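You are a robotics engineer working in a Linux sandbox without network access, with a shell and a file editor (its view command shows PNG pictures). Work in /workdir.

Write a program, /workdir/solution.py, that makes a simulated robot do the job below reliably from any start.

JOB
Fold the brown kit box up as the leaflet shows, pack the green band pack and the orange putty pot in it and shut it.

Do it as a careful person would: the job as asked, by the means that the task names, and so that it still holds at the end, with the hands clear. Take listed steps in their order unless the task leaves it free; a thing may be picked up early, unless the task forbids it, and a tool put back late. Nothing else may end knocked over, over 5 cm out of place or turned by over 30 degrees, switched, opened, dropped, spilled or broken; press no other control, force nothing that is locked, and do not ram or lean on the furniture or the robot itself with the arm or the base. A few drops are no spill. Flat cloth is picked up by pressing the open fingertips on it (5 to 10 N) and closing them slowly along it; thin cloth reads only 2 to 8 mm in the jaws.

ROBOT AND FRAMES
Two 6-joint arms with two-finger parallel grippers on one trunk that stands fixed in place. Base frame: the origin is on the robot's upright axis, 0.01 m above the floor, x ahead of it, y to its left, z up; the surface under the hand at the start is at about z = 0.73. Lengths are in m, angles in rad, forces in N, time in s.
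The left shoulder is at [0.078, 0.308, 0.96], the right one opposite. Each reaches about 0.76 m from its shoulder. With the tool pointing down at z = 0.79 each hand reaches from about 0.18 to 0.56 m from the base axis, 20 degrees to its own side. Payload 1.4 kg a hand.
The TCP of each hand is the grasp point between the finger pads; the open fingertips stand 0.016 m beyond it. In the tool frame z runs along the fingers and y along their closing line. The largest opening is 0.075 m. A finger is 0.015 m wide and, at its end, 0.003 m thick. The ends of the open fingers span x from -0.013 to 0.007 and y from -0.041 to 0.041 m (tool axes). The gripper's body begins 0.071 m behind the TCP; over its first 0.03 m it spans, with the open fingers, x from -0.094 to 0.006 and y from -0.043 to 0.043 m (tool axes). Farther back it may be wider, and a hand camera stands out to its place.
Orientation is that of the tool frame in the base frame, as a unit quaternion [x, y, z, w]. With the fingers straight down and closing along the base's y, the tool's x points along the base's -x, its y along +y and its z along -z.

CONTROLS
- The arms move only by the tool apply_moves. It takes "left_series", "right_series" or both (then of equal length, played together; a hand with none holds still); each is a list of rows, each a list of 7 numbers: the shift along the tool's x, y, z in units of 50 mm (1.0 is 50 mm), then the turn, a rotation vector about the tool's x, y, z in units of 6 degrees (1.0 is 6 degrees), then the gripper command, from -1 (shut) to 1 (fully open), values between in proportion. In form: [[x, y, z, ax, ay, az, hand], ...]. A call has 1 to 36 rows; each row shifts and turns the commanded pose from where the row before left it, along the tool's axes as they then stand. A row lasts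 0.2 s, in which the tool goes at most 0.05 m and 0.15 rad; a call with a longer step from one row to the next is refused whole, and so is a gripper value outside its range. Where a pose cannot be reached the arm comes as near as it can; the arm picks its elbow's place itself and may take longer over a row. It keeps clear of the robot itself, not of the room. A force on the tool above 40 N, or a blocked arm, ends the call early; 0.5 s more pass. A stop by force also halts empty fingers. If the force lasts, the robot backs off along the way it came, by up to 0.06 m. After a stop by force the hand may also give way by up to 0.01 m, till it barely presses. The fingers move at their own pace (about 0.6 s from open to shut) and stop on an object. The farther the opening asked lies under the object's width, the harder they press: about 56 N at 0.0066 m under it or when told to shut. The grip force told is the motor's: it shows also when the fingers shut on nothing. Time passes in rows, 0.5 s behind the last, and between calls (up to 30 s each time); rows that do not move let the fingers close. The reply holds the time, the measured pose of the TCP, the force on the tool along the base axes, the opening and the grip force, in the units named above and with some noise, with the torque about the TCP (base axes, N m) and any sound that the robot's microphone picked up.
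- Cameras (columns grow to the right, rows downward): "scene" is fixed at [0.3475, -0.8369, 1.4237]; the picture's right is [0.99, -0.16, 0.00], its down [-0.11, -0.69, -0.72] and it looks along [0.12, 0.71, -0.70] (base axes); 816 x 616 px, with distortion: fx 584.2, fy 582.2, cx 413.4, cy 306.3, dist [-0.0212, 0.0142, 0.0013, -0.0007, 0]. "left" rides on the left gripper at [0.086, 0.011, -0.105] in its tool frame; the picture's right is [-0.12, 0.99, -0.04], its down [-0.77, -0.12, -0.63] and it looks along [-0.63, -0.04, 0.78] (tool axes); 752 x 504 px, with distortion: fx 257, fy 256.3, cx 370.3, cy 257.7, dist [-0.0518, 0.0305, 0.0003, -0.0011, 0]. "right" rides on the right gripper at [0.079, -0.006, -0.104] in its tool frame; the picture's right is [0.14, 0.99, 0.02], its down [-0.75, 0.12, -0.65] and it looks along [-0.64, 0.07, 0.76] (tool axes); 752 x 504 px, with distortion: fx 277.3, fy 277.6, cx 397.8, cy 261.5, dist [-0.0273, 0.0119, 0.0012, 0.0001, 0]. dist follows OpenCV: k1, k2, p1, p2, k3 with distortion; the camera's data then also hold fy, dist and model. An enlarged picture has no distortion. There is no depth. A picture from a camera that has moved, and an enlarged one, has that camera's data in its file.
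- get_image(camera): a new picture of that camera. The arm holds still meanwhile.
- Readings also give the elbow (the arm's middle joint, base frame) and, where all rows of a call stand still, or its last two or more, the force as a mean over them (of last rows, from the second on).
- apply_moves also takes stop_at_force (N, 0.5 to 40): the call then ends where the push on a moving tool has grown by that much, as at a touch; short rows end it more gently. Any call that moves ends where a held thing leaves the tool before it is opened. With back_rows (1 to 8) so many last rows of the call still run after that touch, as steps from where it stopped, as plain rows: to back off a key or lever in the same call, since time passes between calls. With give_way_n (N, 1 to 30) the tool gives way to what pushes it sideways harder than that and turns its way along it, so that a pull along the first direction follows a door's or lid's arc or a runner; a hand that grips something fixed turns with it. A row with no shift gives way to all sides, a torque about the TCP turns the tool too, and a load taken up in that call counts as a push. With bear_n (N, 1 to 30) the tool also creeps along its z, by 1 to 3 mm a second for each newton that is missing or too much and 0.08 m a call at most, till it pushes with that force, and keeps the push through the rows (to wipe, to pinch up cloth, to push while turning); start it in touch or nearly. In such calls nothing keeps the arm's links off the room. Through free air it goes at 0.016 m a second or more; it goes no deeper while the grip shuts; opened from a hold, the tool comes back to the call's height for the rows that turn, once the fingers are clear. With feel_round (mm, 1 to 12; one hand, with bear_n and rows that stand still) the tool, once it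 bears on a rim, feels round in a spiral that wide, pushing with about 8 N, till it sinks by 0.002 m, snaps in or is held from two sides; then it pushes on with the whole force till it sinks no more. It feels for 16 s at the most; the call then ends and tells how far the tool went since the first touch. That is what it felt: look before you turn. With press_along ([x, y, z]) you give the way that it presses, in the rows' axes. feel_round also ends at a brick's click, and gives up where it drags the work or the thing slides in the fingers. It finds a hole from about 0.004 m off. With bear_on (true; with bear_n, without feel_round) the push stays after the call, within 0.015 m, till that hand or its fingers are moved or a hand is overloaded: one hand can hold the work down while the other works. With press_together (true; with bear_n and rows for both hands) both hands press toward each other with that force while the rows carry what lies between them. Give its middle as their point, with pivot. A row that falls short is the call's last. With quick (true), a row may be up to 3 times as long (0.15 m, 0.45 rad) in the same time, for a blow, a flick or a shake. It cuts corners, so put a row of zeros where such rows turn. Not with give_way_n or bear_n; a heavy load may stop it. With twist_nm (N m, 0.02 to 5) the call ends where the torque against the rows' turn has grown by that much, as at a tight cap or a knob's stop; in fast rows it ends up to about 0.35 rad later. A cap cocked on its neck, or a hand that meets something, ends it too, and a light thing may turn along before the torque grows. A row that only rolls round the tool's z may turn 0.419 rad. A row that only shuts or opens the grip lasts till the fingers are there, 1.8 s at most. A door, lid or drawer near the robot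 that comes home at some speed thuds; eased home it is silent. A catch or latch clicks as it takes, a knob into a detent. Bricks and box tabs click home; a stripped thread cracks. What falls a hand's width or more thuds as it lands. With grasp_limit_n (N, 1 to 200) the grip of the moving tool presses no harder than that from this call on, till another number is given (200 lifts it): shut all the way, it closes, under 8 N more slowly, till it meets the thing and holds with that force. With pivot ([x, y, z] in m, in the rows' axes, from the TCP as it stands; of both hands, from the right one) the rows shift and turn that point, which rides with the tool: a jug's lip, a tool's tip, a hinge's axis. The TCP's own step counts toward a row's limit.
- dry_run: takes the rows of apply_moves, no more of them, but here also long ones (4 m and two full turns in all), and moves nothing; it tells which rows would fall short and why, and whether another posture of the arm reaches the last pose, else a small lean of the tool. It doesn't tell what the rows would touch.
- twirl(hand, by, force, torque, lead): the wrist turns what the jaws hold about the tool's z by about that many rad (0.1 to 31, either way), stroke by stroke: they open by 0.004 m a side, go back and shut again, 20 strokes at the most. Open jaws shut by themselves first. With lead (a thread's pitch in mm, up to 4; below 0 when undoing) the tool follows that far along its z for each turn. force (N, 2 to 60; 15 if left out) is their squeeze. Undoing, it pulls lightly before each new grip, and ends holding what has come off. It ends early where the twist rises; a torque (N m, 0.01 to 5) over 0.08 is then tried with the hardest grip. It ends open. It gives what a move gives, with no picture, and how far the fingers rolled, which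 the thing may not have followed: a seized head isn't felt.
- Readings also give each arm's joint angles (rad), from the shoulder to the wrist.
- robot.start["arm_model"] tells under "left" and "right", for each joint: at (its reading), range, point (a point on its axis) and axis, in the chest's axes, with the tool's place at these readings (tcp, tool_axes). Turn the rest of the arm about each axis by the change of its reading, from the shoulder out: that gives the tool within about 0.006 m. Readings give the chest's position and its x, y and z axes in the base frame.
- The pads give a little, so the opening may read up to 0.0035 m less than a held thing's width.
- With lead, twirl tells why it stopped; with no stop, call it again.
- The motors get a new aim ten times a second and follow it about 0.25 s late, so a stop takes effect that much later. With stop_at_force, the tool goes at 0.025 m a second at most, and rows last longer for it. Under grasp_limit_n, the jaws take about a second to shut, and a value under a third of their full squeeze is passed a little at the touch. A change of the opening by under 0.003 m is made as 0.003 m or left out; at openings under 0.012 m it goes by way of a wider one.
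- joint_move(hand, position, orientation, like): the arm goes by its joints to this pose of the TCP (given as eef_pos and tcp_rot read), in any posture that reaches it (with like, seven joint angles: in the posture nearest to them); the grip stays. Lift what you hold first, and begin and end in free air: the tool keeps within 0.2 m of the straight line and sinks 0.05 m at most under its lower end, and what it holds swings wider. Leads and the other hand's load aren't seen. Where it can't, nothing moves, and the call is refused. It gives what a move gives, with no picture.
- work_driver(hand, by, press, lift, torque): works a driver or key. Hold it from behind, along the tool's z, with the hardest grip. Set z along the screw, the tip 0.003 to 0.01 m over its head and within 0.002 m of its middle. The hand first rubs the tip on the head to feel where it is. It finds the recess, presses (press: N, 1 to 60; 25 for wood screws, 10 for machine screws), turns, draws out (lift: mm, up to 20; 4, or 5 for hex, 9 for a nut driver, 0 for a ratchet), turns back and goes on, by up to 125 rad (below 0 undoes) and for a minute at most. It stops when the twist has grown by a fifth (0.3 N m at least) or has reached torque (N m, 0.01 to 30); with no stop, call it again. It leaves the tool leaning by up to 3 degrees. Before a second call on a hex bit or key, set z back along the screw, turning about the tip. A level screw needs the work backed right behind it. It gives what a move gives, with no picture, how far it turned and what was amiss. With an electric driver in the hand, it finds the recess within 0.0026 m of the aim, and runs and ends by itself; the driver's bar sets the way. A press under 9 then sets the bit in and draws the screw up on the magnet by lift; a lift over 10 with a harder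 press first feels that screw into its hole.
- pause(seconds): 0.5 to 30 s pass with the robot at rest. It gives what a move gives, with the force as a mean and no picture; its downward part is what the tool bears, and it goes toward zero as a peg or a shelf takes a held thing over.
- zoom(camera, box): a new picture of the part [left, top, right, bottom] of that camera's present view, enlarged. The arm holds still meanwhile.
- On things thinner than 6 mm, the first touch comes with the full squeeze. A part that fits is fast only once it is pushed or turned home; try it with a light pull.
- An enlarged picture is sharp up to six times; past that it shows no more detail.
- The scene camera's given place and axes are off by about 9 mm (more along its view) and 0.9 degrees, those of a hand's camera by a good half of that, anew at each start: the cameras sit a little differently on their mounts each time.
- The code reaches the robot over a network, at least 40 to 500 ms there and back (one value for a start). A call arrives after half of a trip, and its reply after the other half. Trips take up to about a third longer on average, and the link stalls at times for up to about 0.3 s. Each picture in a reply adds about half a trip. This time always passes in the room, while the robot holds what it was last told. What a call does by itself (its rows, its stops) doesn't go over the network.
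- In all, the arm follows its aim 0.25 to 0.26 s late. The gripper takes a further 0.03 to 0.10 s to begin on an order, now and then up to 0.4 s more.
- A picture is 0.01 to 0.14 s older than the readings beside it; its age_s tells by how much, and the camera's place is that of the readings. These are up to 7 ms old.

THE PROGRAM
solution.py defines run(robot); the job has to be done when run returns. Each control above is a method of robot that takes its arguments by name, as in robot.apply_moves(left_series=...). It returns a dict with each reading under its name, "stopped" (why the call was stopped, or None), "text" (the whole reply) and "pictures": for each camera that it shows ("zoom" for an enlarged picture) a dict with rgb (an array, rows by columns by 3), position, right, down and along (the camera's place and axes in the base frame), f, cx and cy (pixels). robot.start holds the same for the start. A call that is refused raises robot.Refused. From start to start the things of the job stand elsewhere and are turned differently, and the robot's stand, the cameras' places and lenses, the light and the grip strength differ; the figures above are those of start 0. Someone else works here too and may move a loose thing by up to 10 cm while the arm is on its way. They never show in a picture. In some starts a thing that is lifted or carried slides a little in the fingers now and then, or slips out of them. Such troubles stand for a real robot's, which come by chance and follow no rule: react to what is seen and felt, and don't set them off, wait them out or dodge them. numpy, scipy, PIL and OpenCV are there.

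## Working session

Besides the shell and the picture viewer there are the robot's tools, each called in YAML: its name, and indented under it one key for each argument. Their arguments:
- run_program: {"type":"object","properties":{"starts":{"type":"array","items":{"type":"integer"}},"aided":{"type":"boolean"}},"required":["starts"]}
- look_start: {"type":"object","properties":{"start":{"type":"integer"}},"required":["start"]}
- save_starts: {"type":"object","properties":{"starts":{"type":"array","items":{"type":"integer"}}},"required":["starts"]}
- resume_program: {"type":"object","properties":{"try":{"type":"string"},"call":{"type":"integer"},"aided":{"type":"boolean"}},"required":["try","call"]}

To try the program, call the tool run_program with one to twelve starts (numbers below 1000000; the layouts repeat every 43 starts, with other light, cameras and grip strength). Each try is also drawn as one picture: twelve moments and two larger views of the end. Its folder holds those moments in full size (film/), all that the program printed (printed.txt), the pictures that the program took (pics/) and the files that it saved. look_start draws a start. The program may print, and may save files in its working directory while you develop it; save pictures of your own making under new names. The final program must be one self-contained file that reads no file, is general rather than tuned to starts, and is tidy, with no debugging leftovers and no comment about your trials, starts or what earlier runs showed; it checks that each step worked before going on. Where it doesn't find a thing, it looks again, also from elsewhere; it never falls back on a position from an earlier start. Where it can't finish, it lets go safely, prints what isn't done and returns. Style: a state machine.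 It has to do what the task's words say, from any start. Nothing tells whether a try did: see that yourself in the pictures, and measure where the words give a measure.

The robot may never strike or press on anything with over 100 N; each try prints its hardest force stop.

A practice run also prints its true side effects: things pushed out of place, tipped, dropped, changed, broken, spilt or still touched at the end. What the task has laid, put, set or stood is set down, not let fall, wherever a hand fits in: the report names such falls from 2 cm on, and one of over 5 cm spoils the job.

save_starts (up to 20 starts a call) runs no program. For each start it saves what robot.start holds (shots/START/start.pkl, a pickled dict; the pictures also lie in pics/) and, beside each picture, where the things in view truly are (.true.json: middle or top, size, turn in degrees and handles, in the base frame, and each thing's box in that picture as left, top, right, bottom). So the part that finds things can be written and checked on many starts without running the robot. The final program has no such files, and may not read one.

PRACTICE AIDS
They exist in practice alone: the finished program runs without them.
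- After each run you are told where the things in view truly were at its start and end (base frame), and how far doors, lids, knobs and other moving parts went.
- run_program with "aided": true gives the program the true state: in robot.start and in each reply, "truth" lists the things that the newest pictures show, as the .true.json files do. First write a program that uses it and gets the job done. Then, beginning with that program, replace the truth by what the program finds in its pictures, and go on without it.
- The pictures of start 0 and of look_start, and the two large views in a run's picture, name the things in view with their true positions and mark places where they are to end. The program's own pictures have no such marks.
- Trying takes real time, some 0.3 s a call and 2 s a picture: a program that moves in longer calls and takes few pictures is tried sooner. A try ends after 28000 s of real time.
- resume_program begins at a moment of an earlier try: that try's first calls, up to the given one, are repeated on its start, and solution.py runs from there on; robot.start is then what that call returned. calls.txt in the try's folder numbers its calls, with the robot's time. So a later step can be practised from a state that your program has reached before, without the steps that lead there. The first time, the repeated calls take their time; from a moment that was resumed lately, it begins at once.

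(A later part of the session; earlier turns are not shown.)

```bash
    """Sets a held item down in the box; if the hand leans less than it did, the floor turns it level in the jaws."""

    def __init__(self, item, other, others, hand, taken, about, turn, x, y, lean, roll):
        self.item, self.hand, self.gap, self.tilt = item, hand, item.size[1] + 9 * MM, abs(lean - taken)
        self.place = frame(spin(Z, about + turn), (x, y, HALF_CARD))
        self.local = straddle(lean, roll, self.gap)
        reach = (apply(self.place, item.body) @ ROUND.T).max(0)
        apart = max(((apply(place, other.body) @ ROUND.T).min(0) - reach).max() for place in others)
        self.spare = np.r_[2 * stowed_by(item, self.place), apart - (3 * MM if other.packed else 8 * MM)]
        self.cost = (self.tilt ** 2 / 40 + roll ** 2 / 4) * MM
        self.text = f"Put {hand} {x*1000:.0f},{y*1000:.0f} y{about+turn:.0f} l{lean:.0f} r{roll:.0f} {self.spare*1000}"

    def __repr__(self):
        return self.text

    def pose(self, box, up):
        along = 0 if self.item.round else apply(self.item.grip, TIP - PINCH * Z)[0]
        return box @ self.place @ shifted(self.local, along * X + up * Z)

    def hover(self, box):
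        return self.pose(box, 0.075 + 0.7 * self.item.size[0] * np.sin(np.radians(self.tilt)))

    def stands(self, box):
        return [(pose, self.gap, ()) for pose in (self.pose(box, 2 * MM), self.pose(box, 0.04), self.hover(box))]


class Packer(Hands):
    """Finds the items, takes them and sets them down in the box."""

    def __init__(self, robot):
        super().__init__(robot)
        self.items, self.map, self.taken = make_items(), None, None

    def sight(self, item, views):
        """Takes in where these views show an item lying; tells whether they do."""
        pose, share = max((item.find(self.belief, self.map, view) for view in views), key=lambda found: found[1])
        report_item(item, pose, share)
        if share > 0.6:
            if item.pose is not None and pose[:3, 0] @ item.pose[:3, 0] < 0:
                pose = pose @ frame(spin(Z, 180))
            item.pose, self.obstacles[item.name] = pose, apply(pose, item.body)
        return share > 0.6

    def seek(self, item):
        """Looks for an item where it was last seen, and then all over the table."""
        centre = self.belief.box[:3, 3]
        targets = [] if item.pose is None else [item.pose[:3, 3]]
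        for target in targets + [centre + way for way in (0.15 * X, 0 * X, 0.12 * X - 0.15 * Y)]:
            for hand, turn in itertools.product(HANDS[::1 if target[1] > -0.05 else -1], (0, 45)):
                with contextlib.suppress(NoRoom):
                    view = self.peer(hand, target, turn)
                    for other in self.items:
                        if other is not item:
                            self.sight(other, [view])
                    if self.sight(item, [view]):
                        return
        raise Trouble("the %s is not to be seen" % item.name)

    def peer(self, hand, target, turn=0):
        self.park(OTHER[hand])
        self.travel(hand, self.viewpoint(hand, target, turn, 0, 0.13), OPEN)
        return self.picture(hand)

    def takes(self, item):
        found = []
        for hand in HANDS:
            ends = [bearing_of(item.pose[:3, 3] - SHOULDER[hand]) - bearing_of(item.pose[:3, 0])] if item.round else (0, 180)
            turns, alongs = ((-100, 100), (0, 0)) if item.round else ((-22, 22), (-22 * MM, 0))
            found += self.families(Take, (item, hand), [ends], [turns, (-10, 50), (-10, 10), alongs, (13 * MM, 22 * MM)])
        return found

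    def plan_for(self, item, families):
        """The best plan for handling an item, which does not count as being in the way itself."""
        body = self.obstacles.pop(item.name)
        try:
            return roomiest(families)[0]
        finally:
            self.obstacles[item.name] = body

    def drag(self, item):
        drag = self.plan_for(item, self.families(Drag, (item,), [HANDS], [(-115, 115), (10, 65)]))
        self.park(OTHER[drag.hand])
        self.travel(drag.hand, shifted(drag.pose, 0.04 * Z), SHUT)
        self.land(drag.hand, drag.pose)
        poses = [shifted(self.pose(drag.hand), way * drag.way) for way in (0, drag.length + 10 * MM)]
        self.move(drag.hand, [pressing(drag.hand, pose, -3 * Z) for pose in poses] + [shifted(poses[1], 0.04 * Z)], 0.008)

    def take(self, item):
        take = self.plan_for(item, self.takes(item))
        hand, expected = take.hand, take.pose(0.05)
        self.park(OTHER[hand])
        self.travel(hand, expected, take.gap)
        if not self.sight(item, [self.picture(hand)]) or np.linalg.norm((take.pose(0.05) - expected)[:3, 3]) > 0.02:
            raise Trouble("the %s is no longer where it was" % item.name)
        self.land(hand, take.pose(0))
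        self.move(hand, [shifted(self.pose(hand), 2.5 * MM * Z), SHUT, SHUT], 0.01, grasp_limit_n=14)
        self.where(hand)
        if abs(self.gap(hand) - item.size[1]) > 7 * MM:
            raise Trouble("the jaws have missed the %s" % item.name)
        self.taken, item.grip = take, shifted(straddle(take.lean, 0, 0), take.along * X + 2 * MM * Z)
        del self.obstacles[item.name]
        self.move(hand, [take.pose(0.05)], 0.02)

    def carrying(self, hand):
        return bool(self.taken) and self.taken.hand == hand and self.gap(hand) > self.taken.item.size[1] / 2

    def carry(self, goal):
        hand, item = self.taken.hand, self.taken.item
        space = self.space(hand)
        space.load = apply(inverse(item.grip), block(*zip(item.body.min(0) - 8 * MM, item.body.max(0) + 8 * MM)))[None]
        self.move(hand, space.route(self.aim(hand), goal, self.gap(hand)), 0.03)

    def check_grip(self):
        """Sees how the item now sits in the jaws, and where the box is below it."""
        hand, item = self.taken.hand, self.taken.item
        view = self.picture(hand)
        camera, (rays, plain) = self.belief.camera(view)[0], item.rays(view)
        if not self.carrying(hand):
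            raise Trouble("the %s has slipped out of the jaws" % item.name)
        pose = self.pose(hand) @ inverse(item.grip)
        own = unit(rays) @ unit(apply(inverse(camera), pose[:3, 3])) > 0.8
        if own.any():
            seen, share = item.fit(camera, rays[own], plain[own], [pose], (0.012, 0.001, 0.004, 0.02, 0.15, 0.02))
            log('in hand', round(share, 2), (inverse(pose) @ seen)[:3, 3] * 1000, np.degrees(rotvec((inverse(pose) @ seen)[:3, :3])))
            pose = seen if share > 0.3 else pose
        item.grip = inverse(pose) @ self.pose(hand)
        view.hide([apply(inverse(camera) @ pose, item.body[::5])])
        self.take_in([view], {})

    def put(self):
        hand, item, belief = self.taken.hand, self.taken.item, self.belief
        other, = (each for each in self.items if each is not item)
        others = [inverse(belief.box) @ other.pose] if other.packed else other.berths
        put, = roomiest(self.families(Put, (item, other, others, hand, self.taken.lean), [(-90, -45, 0, 45, 90) * 2],
                                      [(-25, 25), (-0.05, 0.05), (-0.038, 0.038), (-15, 35), (-8, 8)]))
        self.carry(put.hover(belief.box))
        self.check_grip()
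        trim = self.settle(hand, put.hover(belief.box))
        self.set_down(shifted(put.pose(belief.box, 0), trim), put.gap, 0.075)
        item.pose = belief.box @ put.place
        if not self.sight(item, [self.picture(hand)]):
            self.seek(item)
        item.packed = stowed_by(item, inverse(belief.box) @ item.pose).min() > -4 * MM

    def set_down(self, pose, gap, lift):
        hand = self.taken.hand
        self.move(hand, [shifted(pose, 1.5 * MM * Z)], 0.01, stop_at_force=GUARD)
        self.where(hand)
        self.taken = None
        self.move(hand, [gap, gap, gap, shifted(pose, lift * Z)], 0.015)
E
cat > src/k_job.py <<'E'


# ----------------------------------------------------------------------------
# The job, as a state machine
# ----------------------------------------------------------------------------

SIDES = ("near", "far")
HINGE = [(0,), (180,)]
RAISING = [(0, 0, 0), (5, 20, 15), (10, 42, 20), (30, 43, 20), (65, 44, 20), (90, 50, 22)]
LIFTED = 9
ON_FLOOR = (-65, 65), (-65, 65)
ON_LID = (-65, 65), (-230, -160)
ANYWHERE = (-76, 76), (-200, 170)

# Where the box should stand for a step (x, distance from the instruments, yaw), and a spot
# beside the card that must be free for a fingertip; lengths in mm.
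Place = collections.namedtuple("Place", "x distance yaw spot", defaults=[(0, 0)])
WALL_PLACE = Place(395, 250, 5, (0, 200))
LID_PLACE = Place(385, 175, 3, (0, -315))

# The angle at which a crease should rest, below which it is folded again, and below which it
# is of no use; the furthest that it can be folded; where the box is held; and where it stands.
Crease = collections.namedtuple("Crease", "rest good least furthest hold place")
CREASES = {
    "near": Crease(80, 72, 62, 165, ON_FLOOR, Place(405, 250, 8, (-153, 0))),
    "far": Crease(80, 72, 62, 165, ON_FLOOR, Place(385, 250, 5, (153, -30))),
    "far back ear": Crease(92, 87, 78, 160, ANYWHERE, WALL_PLACE),
    "near back ear": Crease(92, 87, 78, 160, ANYWHERE, WALL_PLACE),
    "far front ear": Crease(78, 68, 58, 155, ANYWHERE, WALL_PLACE),
    "near front ear": Crease(78, 68, 58, 155, ANYWHERE, WALL_PLACE),
    "far wing": Crease(97, 91, 84, 172, ON_LID, Place(370, 115, 0, (142, -230))),
    "near wing": Crease(97, 91, 84, 172, ON_LID, Place(395, 115, 6, (-142, -230))),
    "flap": Crease(66, 56, 45, 150, ON_LID, Place(390, 115, 4, (0, -343))),
}


class Defeat(Exception):
    """The job cannot be finished."""


class Job(Packer):
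    """Each state makes one step, or finds its part done, and gives the next state."""

    def __init__(self, robot):
        super().__init__(robot)
        self.tries = collections.Counter()
        self.cramped = False

    def run(self):
        state, upset = self.survey, False
        try:
            while state:
                try:
                    if upset:
                        self.recover()
                    upset = False
                    state = state()
                    checkpoint(self, state)
                except (Trouble, self.robot.Refused) as trouble:
                    log('TROUBLE', trouble)
                    self.cramped = isinstance(trouble, NoRoom)
                    upset = not self.cramped
                    self.count(state, 8, trouble)
        except Defeat as defeat:
            print("Not done: %s, and all that follows it (%s)." % (state.__doc__.lower().rstrip("."), defeat))
        self.withdraw()

    def count(self, what, most, complaint):
        """Counts a try at something, and gives the number of earlier ones."""
        self.tries[what] += 1
        if self.tries[what] > most:
            raise Defeat(complaint)
        return self.tries[what] - 1

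    def let_go(self):
        """Frees and lifts the working hand and then the holding one; a carried item is kept."""
        holding, self.hold = self.hold and self.hold.hand, None
        for hand in sorted(HANDS, key=lambda name: name == holding):
            gap = SHUT if self.carrying(hand) else min(self.gap(hand) + 0.015, OPEN)
            rise = self.table + 0.11 - apply(self.pose(hand), TIP)[2]
            if rise > 0:
                with contextlib.suppress(Trouble):
                    self.move(hand, [self.pose(hand), gap, gap, shifted(self.pose(hand), rise * Z)], 0.015)
        if not any(map(self.carrying, HANDS)):
            self.taken = None

    def withdraw(self):
        self.let_go()
        with contextlib.suppress(Trouble, self.robot.Refused):
            if self.taken:
                self.carry(self.taken.pose(0.05))
                self.set_down(self.taken.pose(0), self.taken.gap, 0.05)
            for hand in HANDS:
                self.park(hand)

    def recover(self):
        """After a step has gone wrong: gets clear and sees anew where the box is and how it is folded."""
        self.let_go()
        if self.map and not self.taken:
            self.belief.loosen_box(8 * MM, 3)
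            self.inspect(self.expected)

    def inspect(self, folds):
        """Looks at the box with each hand's camera in turn."""
        frames = panel_frames(self.belief.angles)
        target = np.mean([0 * Z] + [apply(frames[name], PANELS[name].hinge) for name in folds], 0) * [1, 1, 0]
        self.lift_off()
        turn = CHANCE.uniform(-25, 25)
        self.take_in([self.peer(hand, apply(self.belief.box, target), turn) for hand in HANDS], folds)

    def bring(self, place):
        """Slides the box to the best free place for a step, unless it stands well enough."""
        belief = self.belief
        now, wish = np.array([*belief.box[:2, 3], belief.yaw]), np.array(place[:3], float)
        wish += self.cramped * CHANCE.normal(0, (15, 10, 6))
        rim = np.vstack([a + (np.roll(a, 1, 0) - a) * share for a in outlines(belief.angles) for share in (0, 0.33, 0.67)])

        def pose(values):
            return frame(spin(Z, values[2]), (*values[:2], belief.box[2, 3]))

        def misfit(values):
            spot = apply(pose(values), [(*place.spot, 0)] * np.array(MM))
            depths = [6 * MM - self.map.clearance(apply(pose(values), rim)).min(),
                      -self.map.clearance(apply(pose((now + values) / 2), rim)).min() / 2,
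                      18 * MM - self.map.clearance(spot).min(), 14 * MM - self.map.support(spot).min(),
                      0.1 - self.map.support(pose(values)[:3, 3])]
            stand = values[0] / MM, self.map.before_fence(pose(values)[:3, 3]) / MM, values[2]
            return np.r_[(stand - wish) / (20, 20, 7), np.maximum(depths, 0) / (5 * MM)]

        ideal = np.array([wish[0] * MM, self.map.before_fence(wish[0] * MM * X) - wish[1] * MM, wish[2]])
        best = min((least_squares(misfit, ideal + offset, x_scale=(0.02, 0.02, 7), diff_step=0.01)
                    for offset in block((-0.02, 0.02), (-0.02, 0.02), (-8, 8))), key=lambda result: result.cost)
        log('bring', now * [1000, 1000, 1], best.x * [1000, 1000, 1], best.fun, round(misfit(now) @ misfit(now) / 2, 1))
        if self.cramped or misfit(now) @ misfit(now) / 2 > best.cost + 1.5:
            self.shift([side for side in SIDES if belief.angles[side] > 60], pose(best.x))
        self.cramped = False

    def wanting(self, names):
        """Those of these creases that have to be folded further."""
        return [name for name in names if self.belief.angles[name]
                < (CREASES[name].good if self.tries["fold", name] < 2 else CREASES[name].least)]

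    def crease(self, name):
        """Lifts a flat panel off the table, or folds it so far that it springs back to its rest."""
        crease, belief = CREASES[name], self.belief
        peak = min(ELASTIC + crease.rest / self.keep, crease.furthest)
        if belief.angles[name] < LIFTED and not name.endswith("ear"):
            earlier = self.count(("lift", name), 5, "the %s panel does not lift" % name)
            self.prise((name,), HINGE, crease.hold, (9 if name in SIDES else 8) + earlier)
            return
        self.count(("fold", name), 5, "the %s panel does not stay folded" % name)
        if name.endswith("ear"):
            reached = self.tuck(name, crease.hold, peak)
        else:
            reached = self.push((name,), HINGE, crease.hold, peak, 7.5 if name in SIDES else 6)
        if belief.doubt(name) > 4:
            self.inspect({name: crease.rest})
        if belief.angles[name] > 0.6 * crease.rest and reached > 90:
            self.keep = np.clip(belief.angles[name] / (reached - ELASTIC), 0.4, 0.8)

    def survey(self):
        """Finding the box."""
        belief = self.belief
        belief.mean[:3] = 0.4, -0.15, 0.737
        if locate_box(belief, [self.overview(), *map(self.picture, HANDS)], np.arange(0, 360, 4)) < 0.6:
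            for hand in HANDS:
                self.travel(hand, forward(hand, PARKED[hand] * CHANCE.uniform(0.3, 1, 6)), OPEN)
            raise Trouble("no flat box is to be seen")
        sides = apply(belief.box, np.vstack(outlines({})))[:, 1]
        self.obstacles = {"left": block((0, 1), (sides.max(), 1), (0, self.table + 0.125)),
                          "right": block((0.2, 1), (-1, sides.min()), (0, self.table + 0.07))}
        views = self.calibrate("right") + self.calibrate("left")
        self.park("left")
        views.append(self.overview())
        fit_box(belief, views[-1:])
        self.map = TableMap(belief, views)
        self.obstacles = dict(enumerate(self.map.pieces))
        for item in self.items:
            self.sight(item, views)
        return self.sides

    def sides(self):
        """Folding the sides up."""
        wanting = self.wanting(SIDES)
        if not wanting:
            return self.ears
        if len(wanting) == 1:
            self.bring(CREASES[wanting[0]].place)
        elif max(self.belief.angles[side] for side in SIDES) > LIFTED and not self.cramped:
            wanting.sort(key=self.belief.angles.get, reverse=True)
        elif (self.belief.box[0, 3] + 0.002 * self.belief.yaw < 0.43) == (self.tries[self.sides] % 2 == 0):
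            wanting.reverse()
        self.cramped = False
        self.crease(wanting[0])
        return self.sides

    def fold_all(self, names, this, following):
        wanting = self.wanting(names)
        if wanting:
            self.bring(CREASES[wanting[0]].place)
            self.crease(wanting[0])
        return this if wanting else following

    def ears(self):
        """Turning the ears in."""
        return self.fold_all([name for name in CREASES if name.endswith("ear")], self.ears, self.front)

    def front(self):
        """Rolling the front wall over till its tabs click."""
        angles = [self.belief.angles[name] for name in FRONT]
        if sum(angles) > 255:
            return self.wings
        self.bring(WALL_PLACE)
        if apply(panel_frame("inner", self.belief.angles), PANELS["inner"].spot(PANELS["inner"].length))[2] < 9 * MM:
            earlier = self.count(("lift", FRONT), 6, "the front wall does not lift")
            self.prise(FRONT, RAISING, ((-65, 65), (-65, 0)), 8 + earlier / 2, 70)
        elif angles[0] < 25:
            self.count(("fold", FRONT), 4, "the front wall does not stay up")
            self.push(FRONT, RAISING, ((-65, 65), (-65, 0)), 140, 6)
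        else:
            self.count(("roll", FRONT), 4, "the tabs do not click")
            self.roll(((-65, 65), (-200, 0)))
        return self.front

    def wings(self):
        """Creasing the lid's wings and flap."""
        return self.fold_all(["far wing", "near wing", "flap"], self.wings, self.back)

    def back(self):
        """Raising the back wall and the lid."""
        if self.belief.angles["back"] > 22:
            return self.pack
        self.bring(LID_PLACE)
        if self.belief.angles["lid"] + self.belief.angles["back"] < 10:
            earlier = self.count(("lift", LID), 5, "the lid does not lift")
            self.prise(LID, HINGE, ((-45, 45), (20, 50)), 7 + earlier / 2, 40 + 2 * earlier)
        else:
            self.count(("fold", LID), 4, "the back wall does not stay up")
            self.raise_back()
        return self.back

    def pack(self):
        """Packing the band pack and the putty pot."""
        loose = [item for item in self.items if not item.packed]
        if not loose:
            return self.shut
        if self.taken:
            self.put()
            return self.pack
        self.count("take", 12, "the %s cannot be taken" % loose[0].name)
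        for item in loose:
            self.seek(item)
            with contextlib.suppress(NoRoom):
                self.take(item)
                return self.pack
        self.drag(loose[0])
        return self.pack

    def shut(self):
        """Shutting the lid."""
        if self.belief.angles["back"] + self.belief.angles["lid"] > 175:
            return None
        for item in self.items:
            self.obstacles.pop(item.name, None)
        self.count("shut", 4, "the lid does not stay shut")
        self.bring(LID_PLACE._replace(spot=(0, 0)))
        self.shut_lid()
        return self.shut


def run(robot):
    Job(robot).run()
E
python3 - <<'E'
import sys;sys.path.insert(0,'/workdir')
from ed import *
sub('a','import copy\n','import collections\nimport contextlib\nimport copy\n')
sub('f','        self.hold = None\n','        self.hold = None\n        self.expected = {}\n')
sub('f','''    def look(self, *names, folds=()):
        """Brings the belief up to date; folds are the angles that the last stroke should have left."""
        self.take_in([self.picture(name) for name in names], dict(folds))
''','''    def look(self, *names):
        """Brings the belief up to date, with the folds that the last stroke is expected to have left."""
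        self.take_in([self.picture(name) for name in names], self.expected)
''')
sub('f','self.belief.mean, self.belief.cov = found.mean, found.cov','self.belief.mean, self.belief.cov, self.expected = found.mean, found.cov, {}')
sub('h','''        self.work(stroke, stages[1:], 0.025)
''','''        self.expected = stroke.angles(peak * 0.36)
        self.work(stroke, stages[1:], 0.025)
''')
sub('h','self.look(hand, folds=stroke.angles(peak * 0.36))','self.look(hand)')
sub('h','''        self.lower(stroke)
        if start < 60:''','''        self.lower(stroke)
        self.expected = self.rests(stroke.angles(peak))
        if start < 60:''')
sub('h','''        rests = {name: max(value - ELASTIC, 0) * self.keep for name, value in stroke.angles(angle).items()}
        self.ease_off(stroke, angle, force, sum(rests.values()))
        self.look(stroke.hand, folds=rests)''','''        self.ease_off(stroke, angle, force, sum(self.rests(stroke.angles(angle)).values()))
        self.look(stroke.hand)''')
sub('h','''    def pushes(self''','''    def rests(self, peaks):
        """Where creases come to rest after being folded to these angles."""
        return {name: max(angle - ELASTIC, 0) * self.keep for name, angle in peaks.items()}

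    def pushes(self''')
sub('h','''        self.lower(stroke)
        if start < 50:''','''        self.lower(stroke)
        self.expected = self.rests({ear: peak})
        if start < 50:''')
sub('h','''        rest = (angle - ELASTIC) * self.keep
        self.ease_off(stroke, angle, force, rest)''','''        self.ease_off(stroke, angle, force, self.rests({ear: angle})[ear])''')
sub('h','self.look(stroke.hand, folds={ear: rest})','self.look(stroke.hand)')
sub('h','''        hand, box = stroke.hand, belief.box
        self.lower(stroke)
''','''        hand, box = stroke.hand, belief.box
        self.lower(stroke)
        before = belief.angles
        try:
            self.roll_over(stroke, start, clasp)
            self.clinch(clasp, chock)
        except Trouble:
            for name in ROLLED:
                belief.expect(name, before[name], 4)
            self.expected = {name: ROLLED[name] * 0.85 for name in FRONT}
            raise

    def roll_over(self, stroke, start, clasp):
        """Takes the inner wall down between the sides, harder at each go, and pinches it to the front wall."""
        belief, hand, box = self.belief, stroke.hand, self.belief.box
''')
sub('h','''        hand, box = stroke.hand, belief.box
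        self.lower''','        self.lower')
span('h','''        if "click" in self.heard:
            for name in ROLLED''','    def pokes','''        if "click" not in self.heard:
            raise Trouble("the tabs have not clicked")
        for name in ROLLED:
            belief.expect(name, 89.5, 0.5)
        self.look(hand)

''')
sub('h','''        self.follow(poke, 0, 5)
''','''        self.expected = {"back": 42, "lid": 22}
        self.follow(poke, 0, 5)
''')
sub('h','self.look("left", "right", folds={"back": 42, "lid": 22})','self.look("left", "right")')
sub('h','self.look("left", "right", folds=dict(zip(COVER, (85, 85, 86))))','self.expected = dict(zip(COVER, (85, 85, 86)))\n        self.look("left", "right")')
# harness
H='exp/harness.py'
span(H,'_fit=fit_box','class _P(','''def report(belief,views,folds,share,found):
    pickle.dump(dict(belief=copy.deepcopy(belief.__dict__),views=[_vget(v) for v in views],truth=dict(_T),folds=folds),open(f'fit{_N[0]:03d}.pkl','wb'))
    A=found.angles
    s=' '.join(f"{_short(n)}={A[n]:.0f}"+(f"~{found.doubt(n):.0f}" if found.doubt(n)>3 else '')+(f"/{_T[n]['now']:.0f}" if n in _T else '') for n in HINGES if n in folds or n in _T and abs(A[n]-_T[n]['now'])>4)
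    b=_T.get('B')
    log('fit',''.join(v.name[0] for v in views),f'{share:.2f}',(found.box[:2,3]*1000).round(0),f'{found.yaw:.0f}',*(['d',((found.box[:3,3]-b['centre'])*1000).round(0),round((found.yaw-b['yaw'])%360-180),f"tilt{b['tilt']}" if b['tilt'] else ''] if b else []),s)
    _T.clear()
def report_item(item,pose,share):
    t=_T.get(item.name)
    if pose is not None: log('item',item.name[:5],round(share,2),(pose[:3,3]*1000).round(),round(bearing_of(pose[:3,0])),*([np.array(t['centre'])*1000,t['yaw'],t.get('tilt')] if t else []))
def checkpoint(g,state):
    g.state=state and state.__name__;g.tries=collections.Counter({getattr(k,'__name__',k):v for k,v in g.tries.items()}) if 0 else g.tries;save(g,g.state)
    if g.state==globals().get('UNTIL',0): raise SystemExit
''')
sub(H,"if k not in('smooth','debug','rgb','hidden')","if k not in('smooth','debug','rgb','hidden','contrast')")
span(H,'def peek(','def ang(','''def run(robot):
    _ROBOT[0]=robot
    try: main(robot)
    except SystemExit: pass
    except Exception: log(traceback.format_exc())
def main(robot):
    if 'FAKE' in globals() or not CK: g=Job(robot)
    else:
        g=restore(robot,CK);g.call('pause',seconds=.5);g.survey=getattr(g,g.state)
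    g.run()
''')
span(H,'YI=[','def fine(','')
span(H,'class Item:','def why','')
sub(H,'''def ang(g,*cams):
''','''def ang(g,*cams):
    if not VERB: return
''')
sub(H,"log('CHECKPOINT',tag)","log('CK',tag,f't{obj.reply[\"time_s\"]:.0f}')")
sub(H,";g.tries=collections.Counter({getattr(k,'__name__',k):v for k,v in g.tries.items()}) if 0 else g.tries;",";g.__dict__.pop('survey',0);")
sub('k','self.count(state, 8, trouble)','self.count(state.__name__, 8, trouble)')
sub('k','self.tries[self.sides]','self.tries["sides"]')
E
echo "VERB=0" > exp/job.py
cat > exp/fakehooks.py <<'E'
import glob
_gap=Rig.gap
Rig.gap=lambda s,h:max(_gap(s,h),.002,getattr(s,'_w',{}).get(h,0))
def _take_in(s,views,folds):
    for n,a in folds.items(): s.belief.expect(n,90 if folds.get('lid')==85 else a,1)
    for n in HINGES: s.belief.expect(n,s.belief.angles[n],1)
    s.expected={}
Rig.take_in=_take_in;fine=ang=lambda *a:0
def _survey(s):
    T=_truth(s.robot.start);g=restore(s.robot,sorted(glob.glob(f'/workdir/runs/0[7-9][1-9]_start{START}/ck0[012]*'))[0][14:]);s.belief=g.belief
    s.map=TableMap(g.belief,g.views) if hasattr(g,'views') else g.map;s.obstacles=dict(enumerate(s.map.pieces))
    for it in s.items: t=T[it.name];it.pose=frame(spin(Z,t['yaw']),(*t['centre'][:2],s.table+.01));s.sight(it,[])
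    for h in HANDS: s.park(h)
    return s.sides
_survey.__doc__='s';Job.survey=_survey
def _sight(s,it,v): s.obstacles[it.name]=apply(it.pose,it.body);return True
Packer.sight=_sight;Packer.check_grip=lambda s:0
_tk=Packer.take;_sd=Packer.set_down;_dr=Packer.drag
def _take(s,it):
    s._w=dict.fromkeys(HANDS,it.size[1])
    try: _tk(s,it)
    finally: s._w={s.taken.hand:it.size[1]} if s.taken else {}
def _set(s,*a): s._w={};_sd(s,*a)
def _drag(s,it):
    _dr(s,it);it.pose=shifted(it.pose,-.03*X)@frame(spin(Z,-25*np.sign(it.pose[0,0]*it.pose[1,0])))
Packer.take=_take;Packer.set_down=_set;Packer.drag=_drag
_bd=Hands.bear_down
def _b(s,*a): _bd(s,*a);s.heard='click'
Hands.bear_down=_b
E
python3 - <<'E'
import sys;sys.path.insert(0,'/workdir')
from ed import *
sub('./fake.py',"G['FAKE']=True","G['FAKE']=True;G['START']=s")
span('./fake.py',"    rooms=[l.split()","    if any('Traceback'",'''    rooms=[l.split()[2:4] for l in L if ' roomiest ' in l]
    out=f"{s} cpu{time.time()-t:.0f} t{r.r['time_s']:.0f} n{G['_N'][0]} short{sum('FAKE SHORT' in l for l in L)} shifts{sum('Grip' in l for l in L)} "+' '.join(f'{float(x):.0f}' for x,c in rooms)
''')
sub('./fake.py','''"\\n   "+l for l in L if " WHY " in l)''','''"\\n   "+' '.join(l.split())[:190] for l,m in zip(L,L[1:]) if " roomiest -" in l and float(l.split()[2])<-3 or 'TROUBLE' in l and 'no room' not in l)''')
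E
./mk exp/job.py; time python3 fake.py 1 7
```

```text
1 cpu5 t84 n48 short0 shifts1 12 7 16
   run:2640 > main:2647 > run:2360 > sides:2497 > crease:2456 > tuck:1663 KeyError: 'floor'
7 cpu12 t111 n55 short0 shifts1 2 12 16
   run:2640 > main:2647 > run:2360 > sides:2497 > crease:2456 > tuck:1663 KeyError: 'floor'
real	0m12.286s
user	0m16.434s
sys	0m0.324s
```

```bash
cd /workdir && wc -l src/*.py && cat mk && cat ed.py && cat L && cat exp/job.py && cat exp/harness.py
```

```text
   213 src/a_geom.py
    72 src/b_box.py
   239 src/c_belief.py
   205 src/d_fit.py
   206 src/e_room.py
   190 src/f_rig.py
   352 src/g_strokes.py
   406 src/h_skills.py
   206 src/i_table.py
   214 src/j_pack.py
   272 src/k_job.py
  2575 total
#!/bin/bash
cd /workdir; cat src/[a-z]_*.py exp/harness.py $1 > solution.py; echo "CK='$2'" >> solution.py; python3 -m py_compile solution.py
def sub(f,a,b,n=1):
    p='/workdir/'+(f if '/' in f else __import__('glob').glob(f'/workdir/src/{f}_*.py')[0][9:]);s=open(p).read()
    assert s.count(a)>=1 and (n==0 or s.count(a)==n),(f,s.count(a),a[:60]);open(p,'w').write(s.replace(a,b))
def span(f,a,z,b):
    """replace from the start of a up to (not including) z"""
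    p='/workdir/'+(f if '/' in f else __import__('glob').glob(f'/workdir/src/{f}_*.py')[0][9:]);s=open(p).read()
    assert s.count(a)==1,(f,s.count(a),a[:60]);i=s.index(a);j=s.index(z,i+1) if z else len(s);open(p,'w').write(s[:i]+b+s[j:])
#!/usr/bin/env python3
"""compact log: ./L [rundir-prefix] [from-call] [to-call]"""
import sys,glob,re
a=sys.argv[1:]
d=sorted(glob.glob('/workdir/runs/'+(a[0] if a and a[0]!='.' else '')+'*'))[-1]
lo=int(a[1]) if len(a)>1 else 0;hi=int(a[2]) if len(a)>2 else 1e9
out=[];n=0
for l in open(d+'/log.txt').read().split('\n'):
    m=re.match(r'#(\d+) (.*)',l)
    if m: n=int(m[1])
    if not lo<=n<=hi or 'Peer' in l or re.search(r' felt -?[01]\.',l) or re.match(r'\s*[~^]+$',l) or l.startswith('    '): continue
    l=re.sub(r'\s+',' ',l).replace('[ ','[').replace(' ]',']').replace('. ',' ').replace('.]',']')
    if m and re.match(r't[\d.]+ ?(\w+=|$)',m[2]) and out: out[-1]+=' '+' '.join(m[2].split()[1:])
    elif m and m[2].startswith('drive') and out and ' drive' in out[-1]: out[-1]+=' |'+m[2][5:]
    elif l.startswith(' File'): out[-1]+=' >'+l.split(' in ')[-1]+':'+l.split('line ')[1].split(',')[0]
    else: out.append(l[:260])
print(d);print('\n'.join(out))
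VERB=0


import pickle, os, time, traceback, copy, base64
np.set_printoptions(precision=1,suppress=True,linewidth=200)
VERB=1;SHOW=None
_log=open('log.txt','w');_N=[0];_T={}
def log(*a): print(f'#{_N[0]}',*a,file=_log,flush=True)
_NAMES={'right side':'near','left side':'far','back wall':'back','front wall':'front','wall top':'rim','inner wall':'inner','lid':'lid','lid flap':'flap','right lid wing':'near wing','left lid wing':'far wing','right back ear':'near back ear','left back ear':'far back ear','right front ear':'near front ear','left front ear':'far front ear','brown kit box':'B'}
def _short(n): return ''.join(w[0] for w in n.split()) if ' ' in n else n
_S={}
def _new(n,v):
    if abs(_S.get(n,0)-v)>2: _S[n]=v;return True
def _truth(r):
    T={}
    for t in r.get('truth') or []:
        n=t['name'].replace('brown kit box ','');T[_NAMES.get(n,n)]=t
    return T
_call=Rig.call
def call(self,control,**a):
    r=_call(self,control,**a);_N[0]+=1
    if control in('get_image','zoom'): _T.update(_truth(r))
    elif control!='dry_run':
        ex=[l for l in r['text'].split('\n') if not l.startswith(('left_','right_','time_s','chest','left joints','right joints'))]
        if ex or r['stopped']: log('TEXT',r['stopped'],ex)
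    return r
Rig.call=call
def where(self,*hands):
    if not VERB or self.opening[hands[0]]==0 and self.gap(hands[0])<.001: return
    Bi=inverse(self.belief.box)
    for h in hands: log(f't{self.reply["time_s"]}',h,'tip',apply(Bi@self.pose(h),TIP)*1000,'lag',Bi[:3,:3]@self.lag(h)*1000,'F',Bi[:3,:3]@self.reply[h+'_ft_force'],'gap',round(self.gap(h)*1000,1),self.reply[h+'_gripper_force'],'tilt',np.degrees((Bi@self.pose(h))[:2,2]*-1))
Rig.where=where
def _vget(self):
    d={k:v for k,v in self.__dict__.items() if k not in('smooth','debug','rgb','hidden','contrast')}
    d['jpg']=cv2.imencode('.jpg',self.rgb,[cv2.IMWRITE_JPEG_QUALITY,96,cv2.IMWRITE_JPEG_SAMPLING_FACTOR,cv2.IMWRITE_JPEG_SAMPLING_FACTOR_444])[1];d['hid']=cv2.imencode('.png',self.hidden)[1];return d
def _vset(d):
    v=View.__new__(View);d=dict(d);v.rgb=cv2.imdecode(d.pop('jpg'),1);v.hidden=cv2.imdecode(d.pop('hid'),0);v.__dict__.update(d);v.smooth=cv2.GaussianBlur(v.rgb.astype(np.float32),(0,0),0.8)+8;return v
def report(belief,views,folds,share,found):
    pickle.dump(dict(belief=copy.deepcopy(belief.__dict__),views=[_vget(v) for v in views],truth=dict(_T),folds=folds),open(f'fit{_N[0]:03d}.pkl','wb'))
    A=found.angles
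    s=' '.join(f"{_short(n)}={A[n]:.0f}"+(f"~{found.doubt(n):.0f}" if found.doubt(n)>3 else '')+(f"/{_T[n]['now']:.0f}" if n in _T else '') for n in HINGES if n in folds or n in _T and abs(A[n]-_T[n]['now'])>4)
    b=_T.get('B')
    log('fit',''.join(v.name[0] for v in views),f'{share:.2f}',(found.box[:2,3]*1000).round(0),f'{found.yaw:.0f}',*(['d',((found.box[:3,3]-b['centre'])*1000).round(0),round((found.yaw-b['yaw'])%360-180),f"tilt{b['tilt']}" if b['tilt'] else ''] if b else []),s)
    _T.clear()
def report_item(item,pose,share):
    t=_T.get(item.name)
    if pose is not None: log('item',item.name[:5],round(share,2),(pose[:3,3]*1000).round(),round(bearing_of(pose[:3,0])),*([np.array(t['centre'])*1000,t['yaw'],t.get('tilt')] if t else []))
def checkpoint(g,state):
    g.state=state and state.__name__;g.__dict__.pop('survey',0);save(g,g.state)
    if g.state==globals().get('UNTIL',0): raise SystemExit
class _P(pickle.Pickler):
    def persistent_id(s,o):
        if o is _ROBOT[0]: return ('robot',)
        if isinstance(o,View): return ('view',_vget(o))
        if isinstance(o,type) and globals().get(o.__name__) is o and o.__module__==__name__: return ('cls',o.__name__)
class _U(pickle.Unpickler):
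    def persistent_load(s,p): return _ROBOT[0] if p[0]=='robot' else _vset(p[1]) if p[0]=='view' else globals()[p[1]]
_ROBOT=[None]
def save(obj,tag=''):
    with open(f'ck{_N[0]:03d}.pkl','wb') as f: _P(f).dump((obj,_N[0]))
    log('CK',tag,f't{obj.reply["time_s"]:.0f}')
def restore(robot,path):
    _ROBOT[0]=robot;obj,_N[0]=_U(open('/workdir/runs/'+path,'rb')).load();return obj
def run(robot):
    _ROBOT[0]=robot
    try: main(robot)
    except SystemExit: pass
    except Exception: log(traceback.format_exc())
def main(robot):
    if 'FAKE' in globals() or not CK: g=Job(robot)
    else:
        g=restore(robot,CK);g.call('pause',seconds=.5);g.survey=getattr(g,g.state)
    g.run()
def ang(g,*cams):
    if not VERB: return
    for c in cams: g.call('get_image',camera=c)
    s=' '.join(f"{_short(n)}={_T[n]['now']:.1f}" for n in HINGES if n in _T and _new(n,_T[n]['now']));_T.clear();log(f't{g.reply["time_s"]}',s)
def fine(g,cam,*names):
    g.call('get_image',camera=cam);log('A',*(f"{_short(n)}={_T[n]['now']:.1f}" for n in names or FRONT+('near','far') if n in _T));_T.clear()
def why(o):
    out=[]
    for k,(sp,pose,gap,an,*c) in enumerate(o.family[2](o.plan)):
        r=sp.rooms(pose,gap,an).min();i,j=np.unravel_index(sp.last.argmin(),sp.last.shape);q,m=sp.reach(pose);m=m.min();mc=min([sp.reach(x)[1].min()+.004 for x in c]+[1])
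        if min(r,mc)<.003: out.append(f"{k}:{min(r,mc)*1000:.0f} "+('cmd' if mc<r else f'q{np.degrees(q).round()}' if m<=r else f"p{i}-{(list(PANELS)+list('P0123456789abcdefghijklmnopqrstuvwxyz'*9))[j]}" if sp.last.min()<=r else 'table'))
    return out
```

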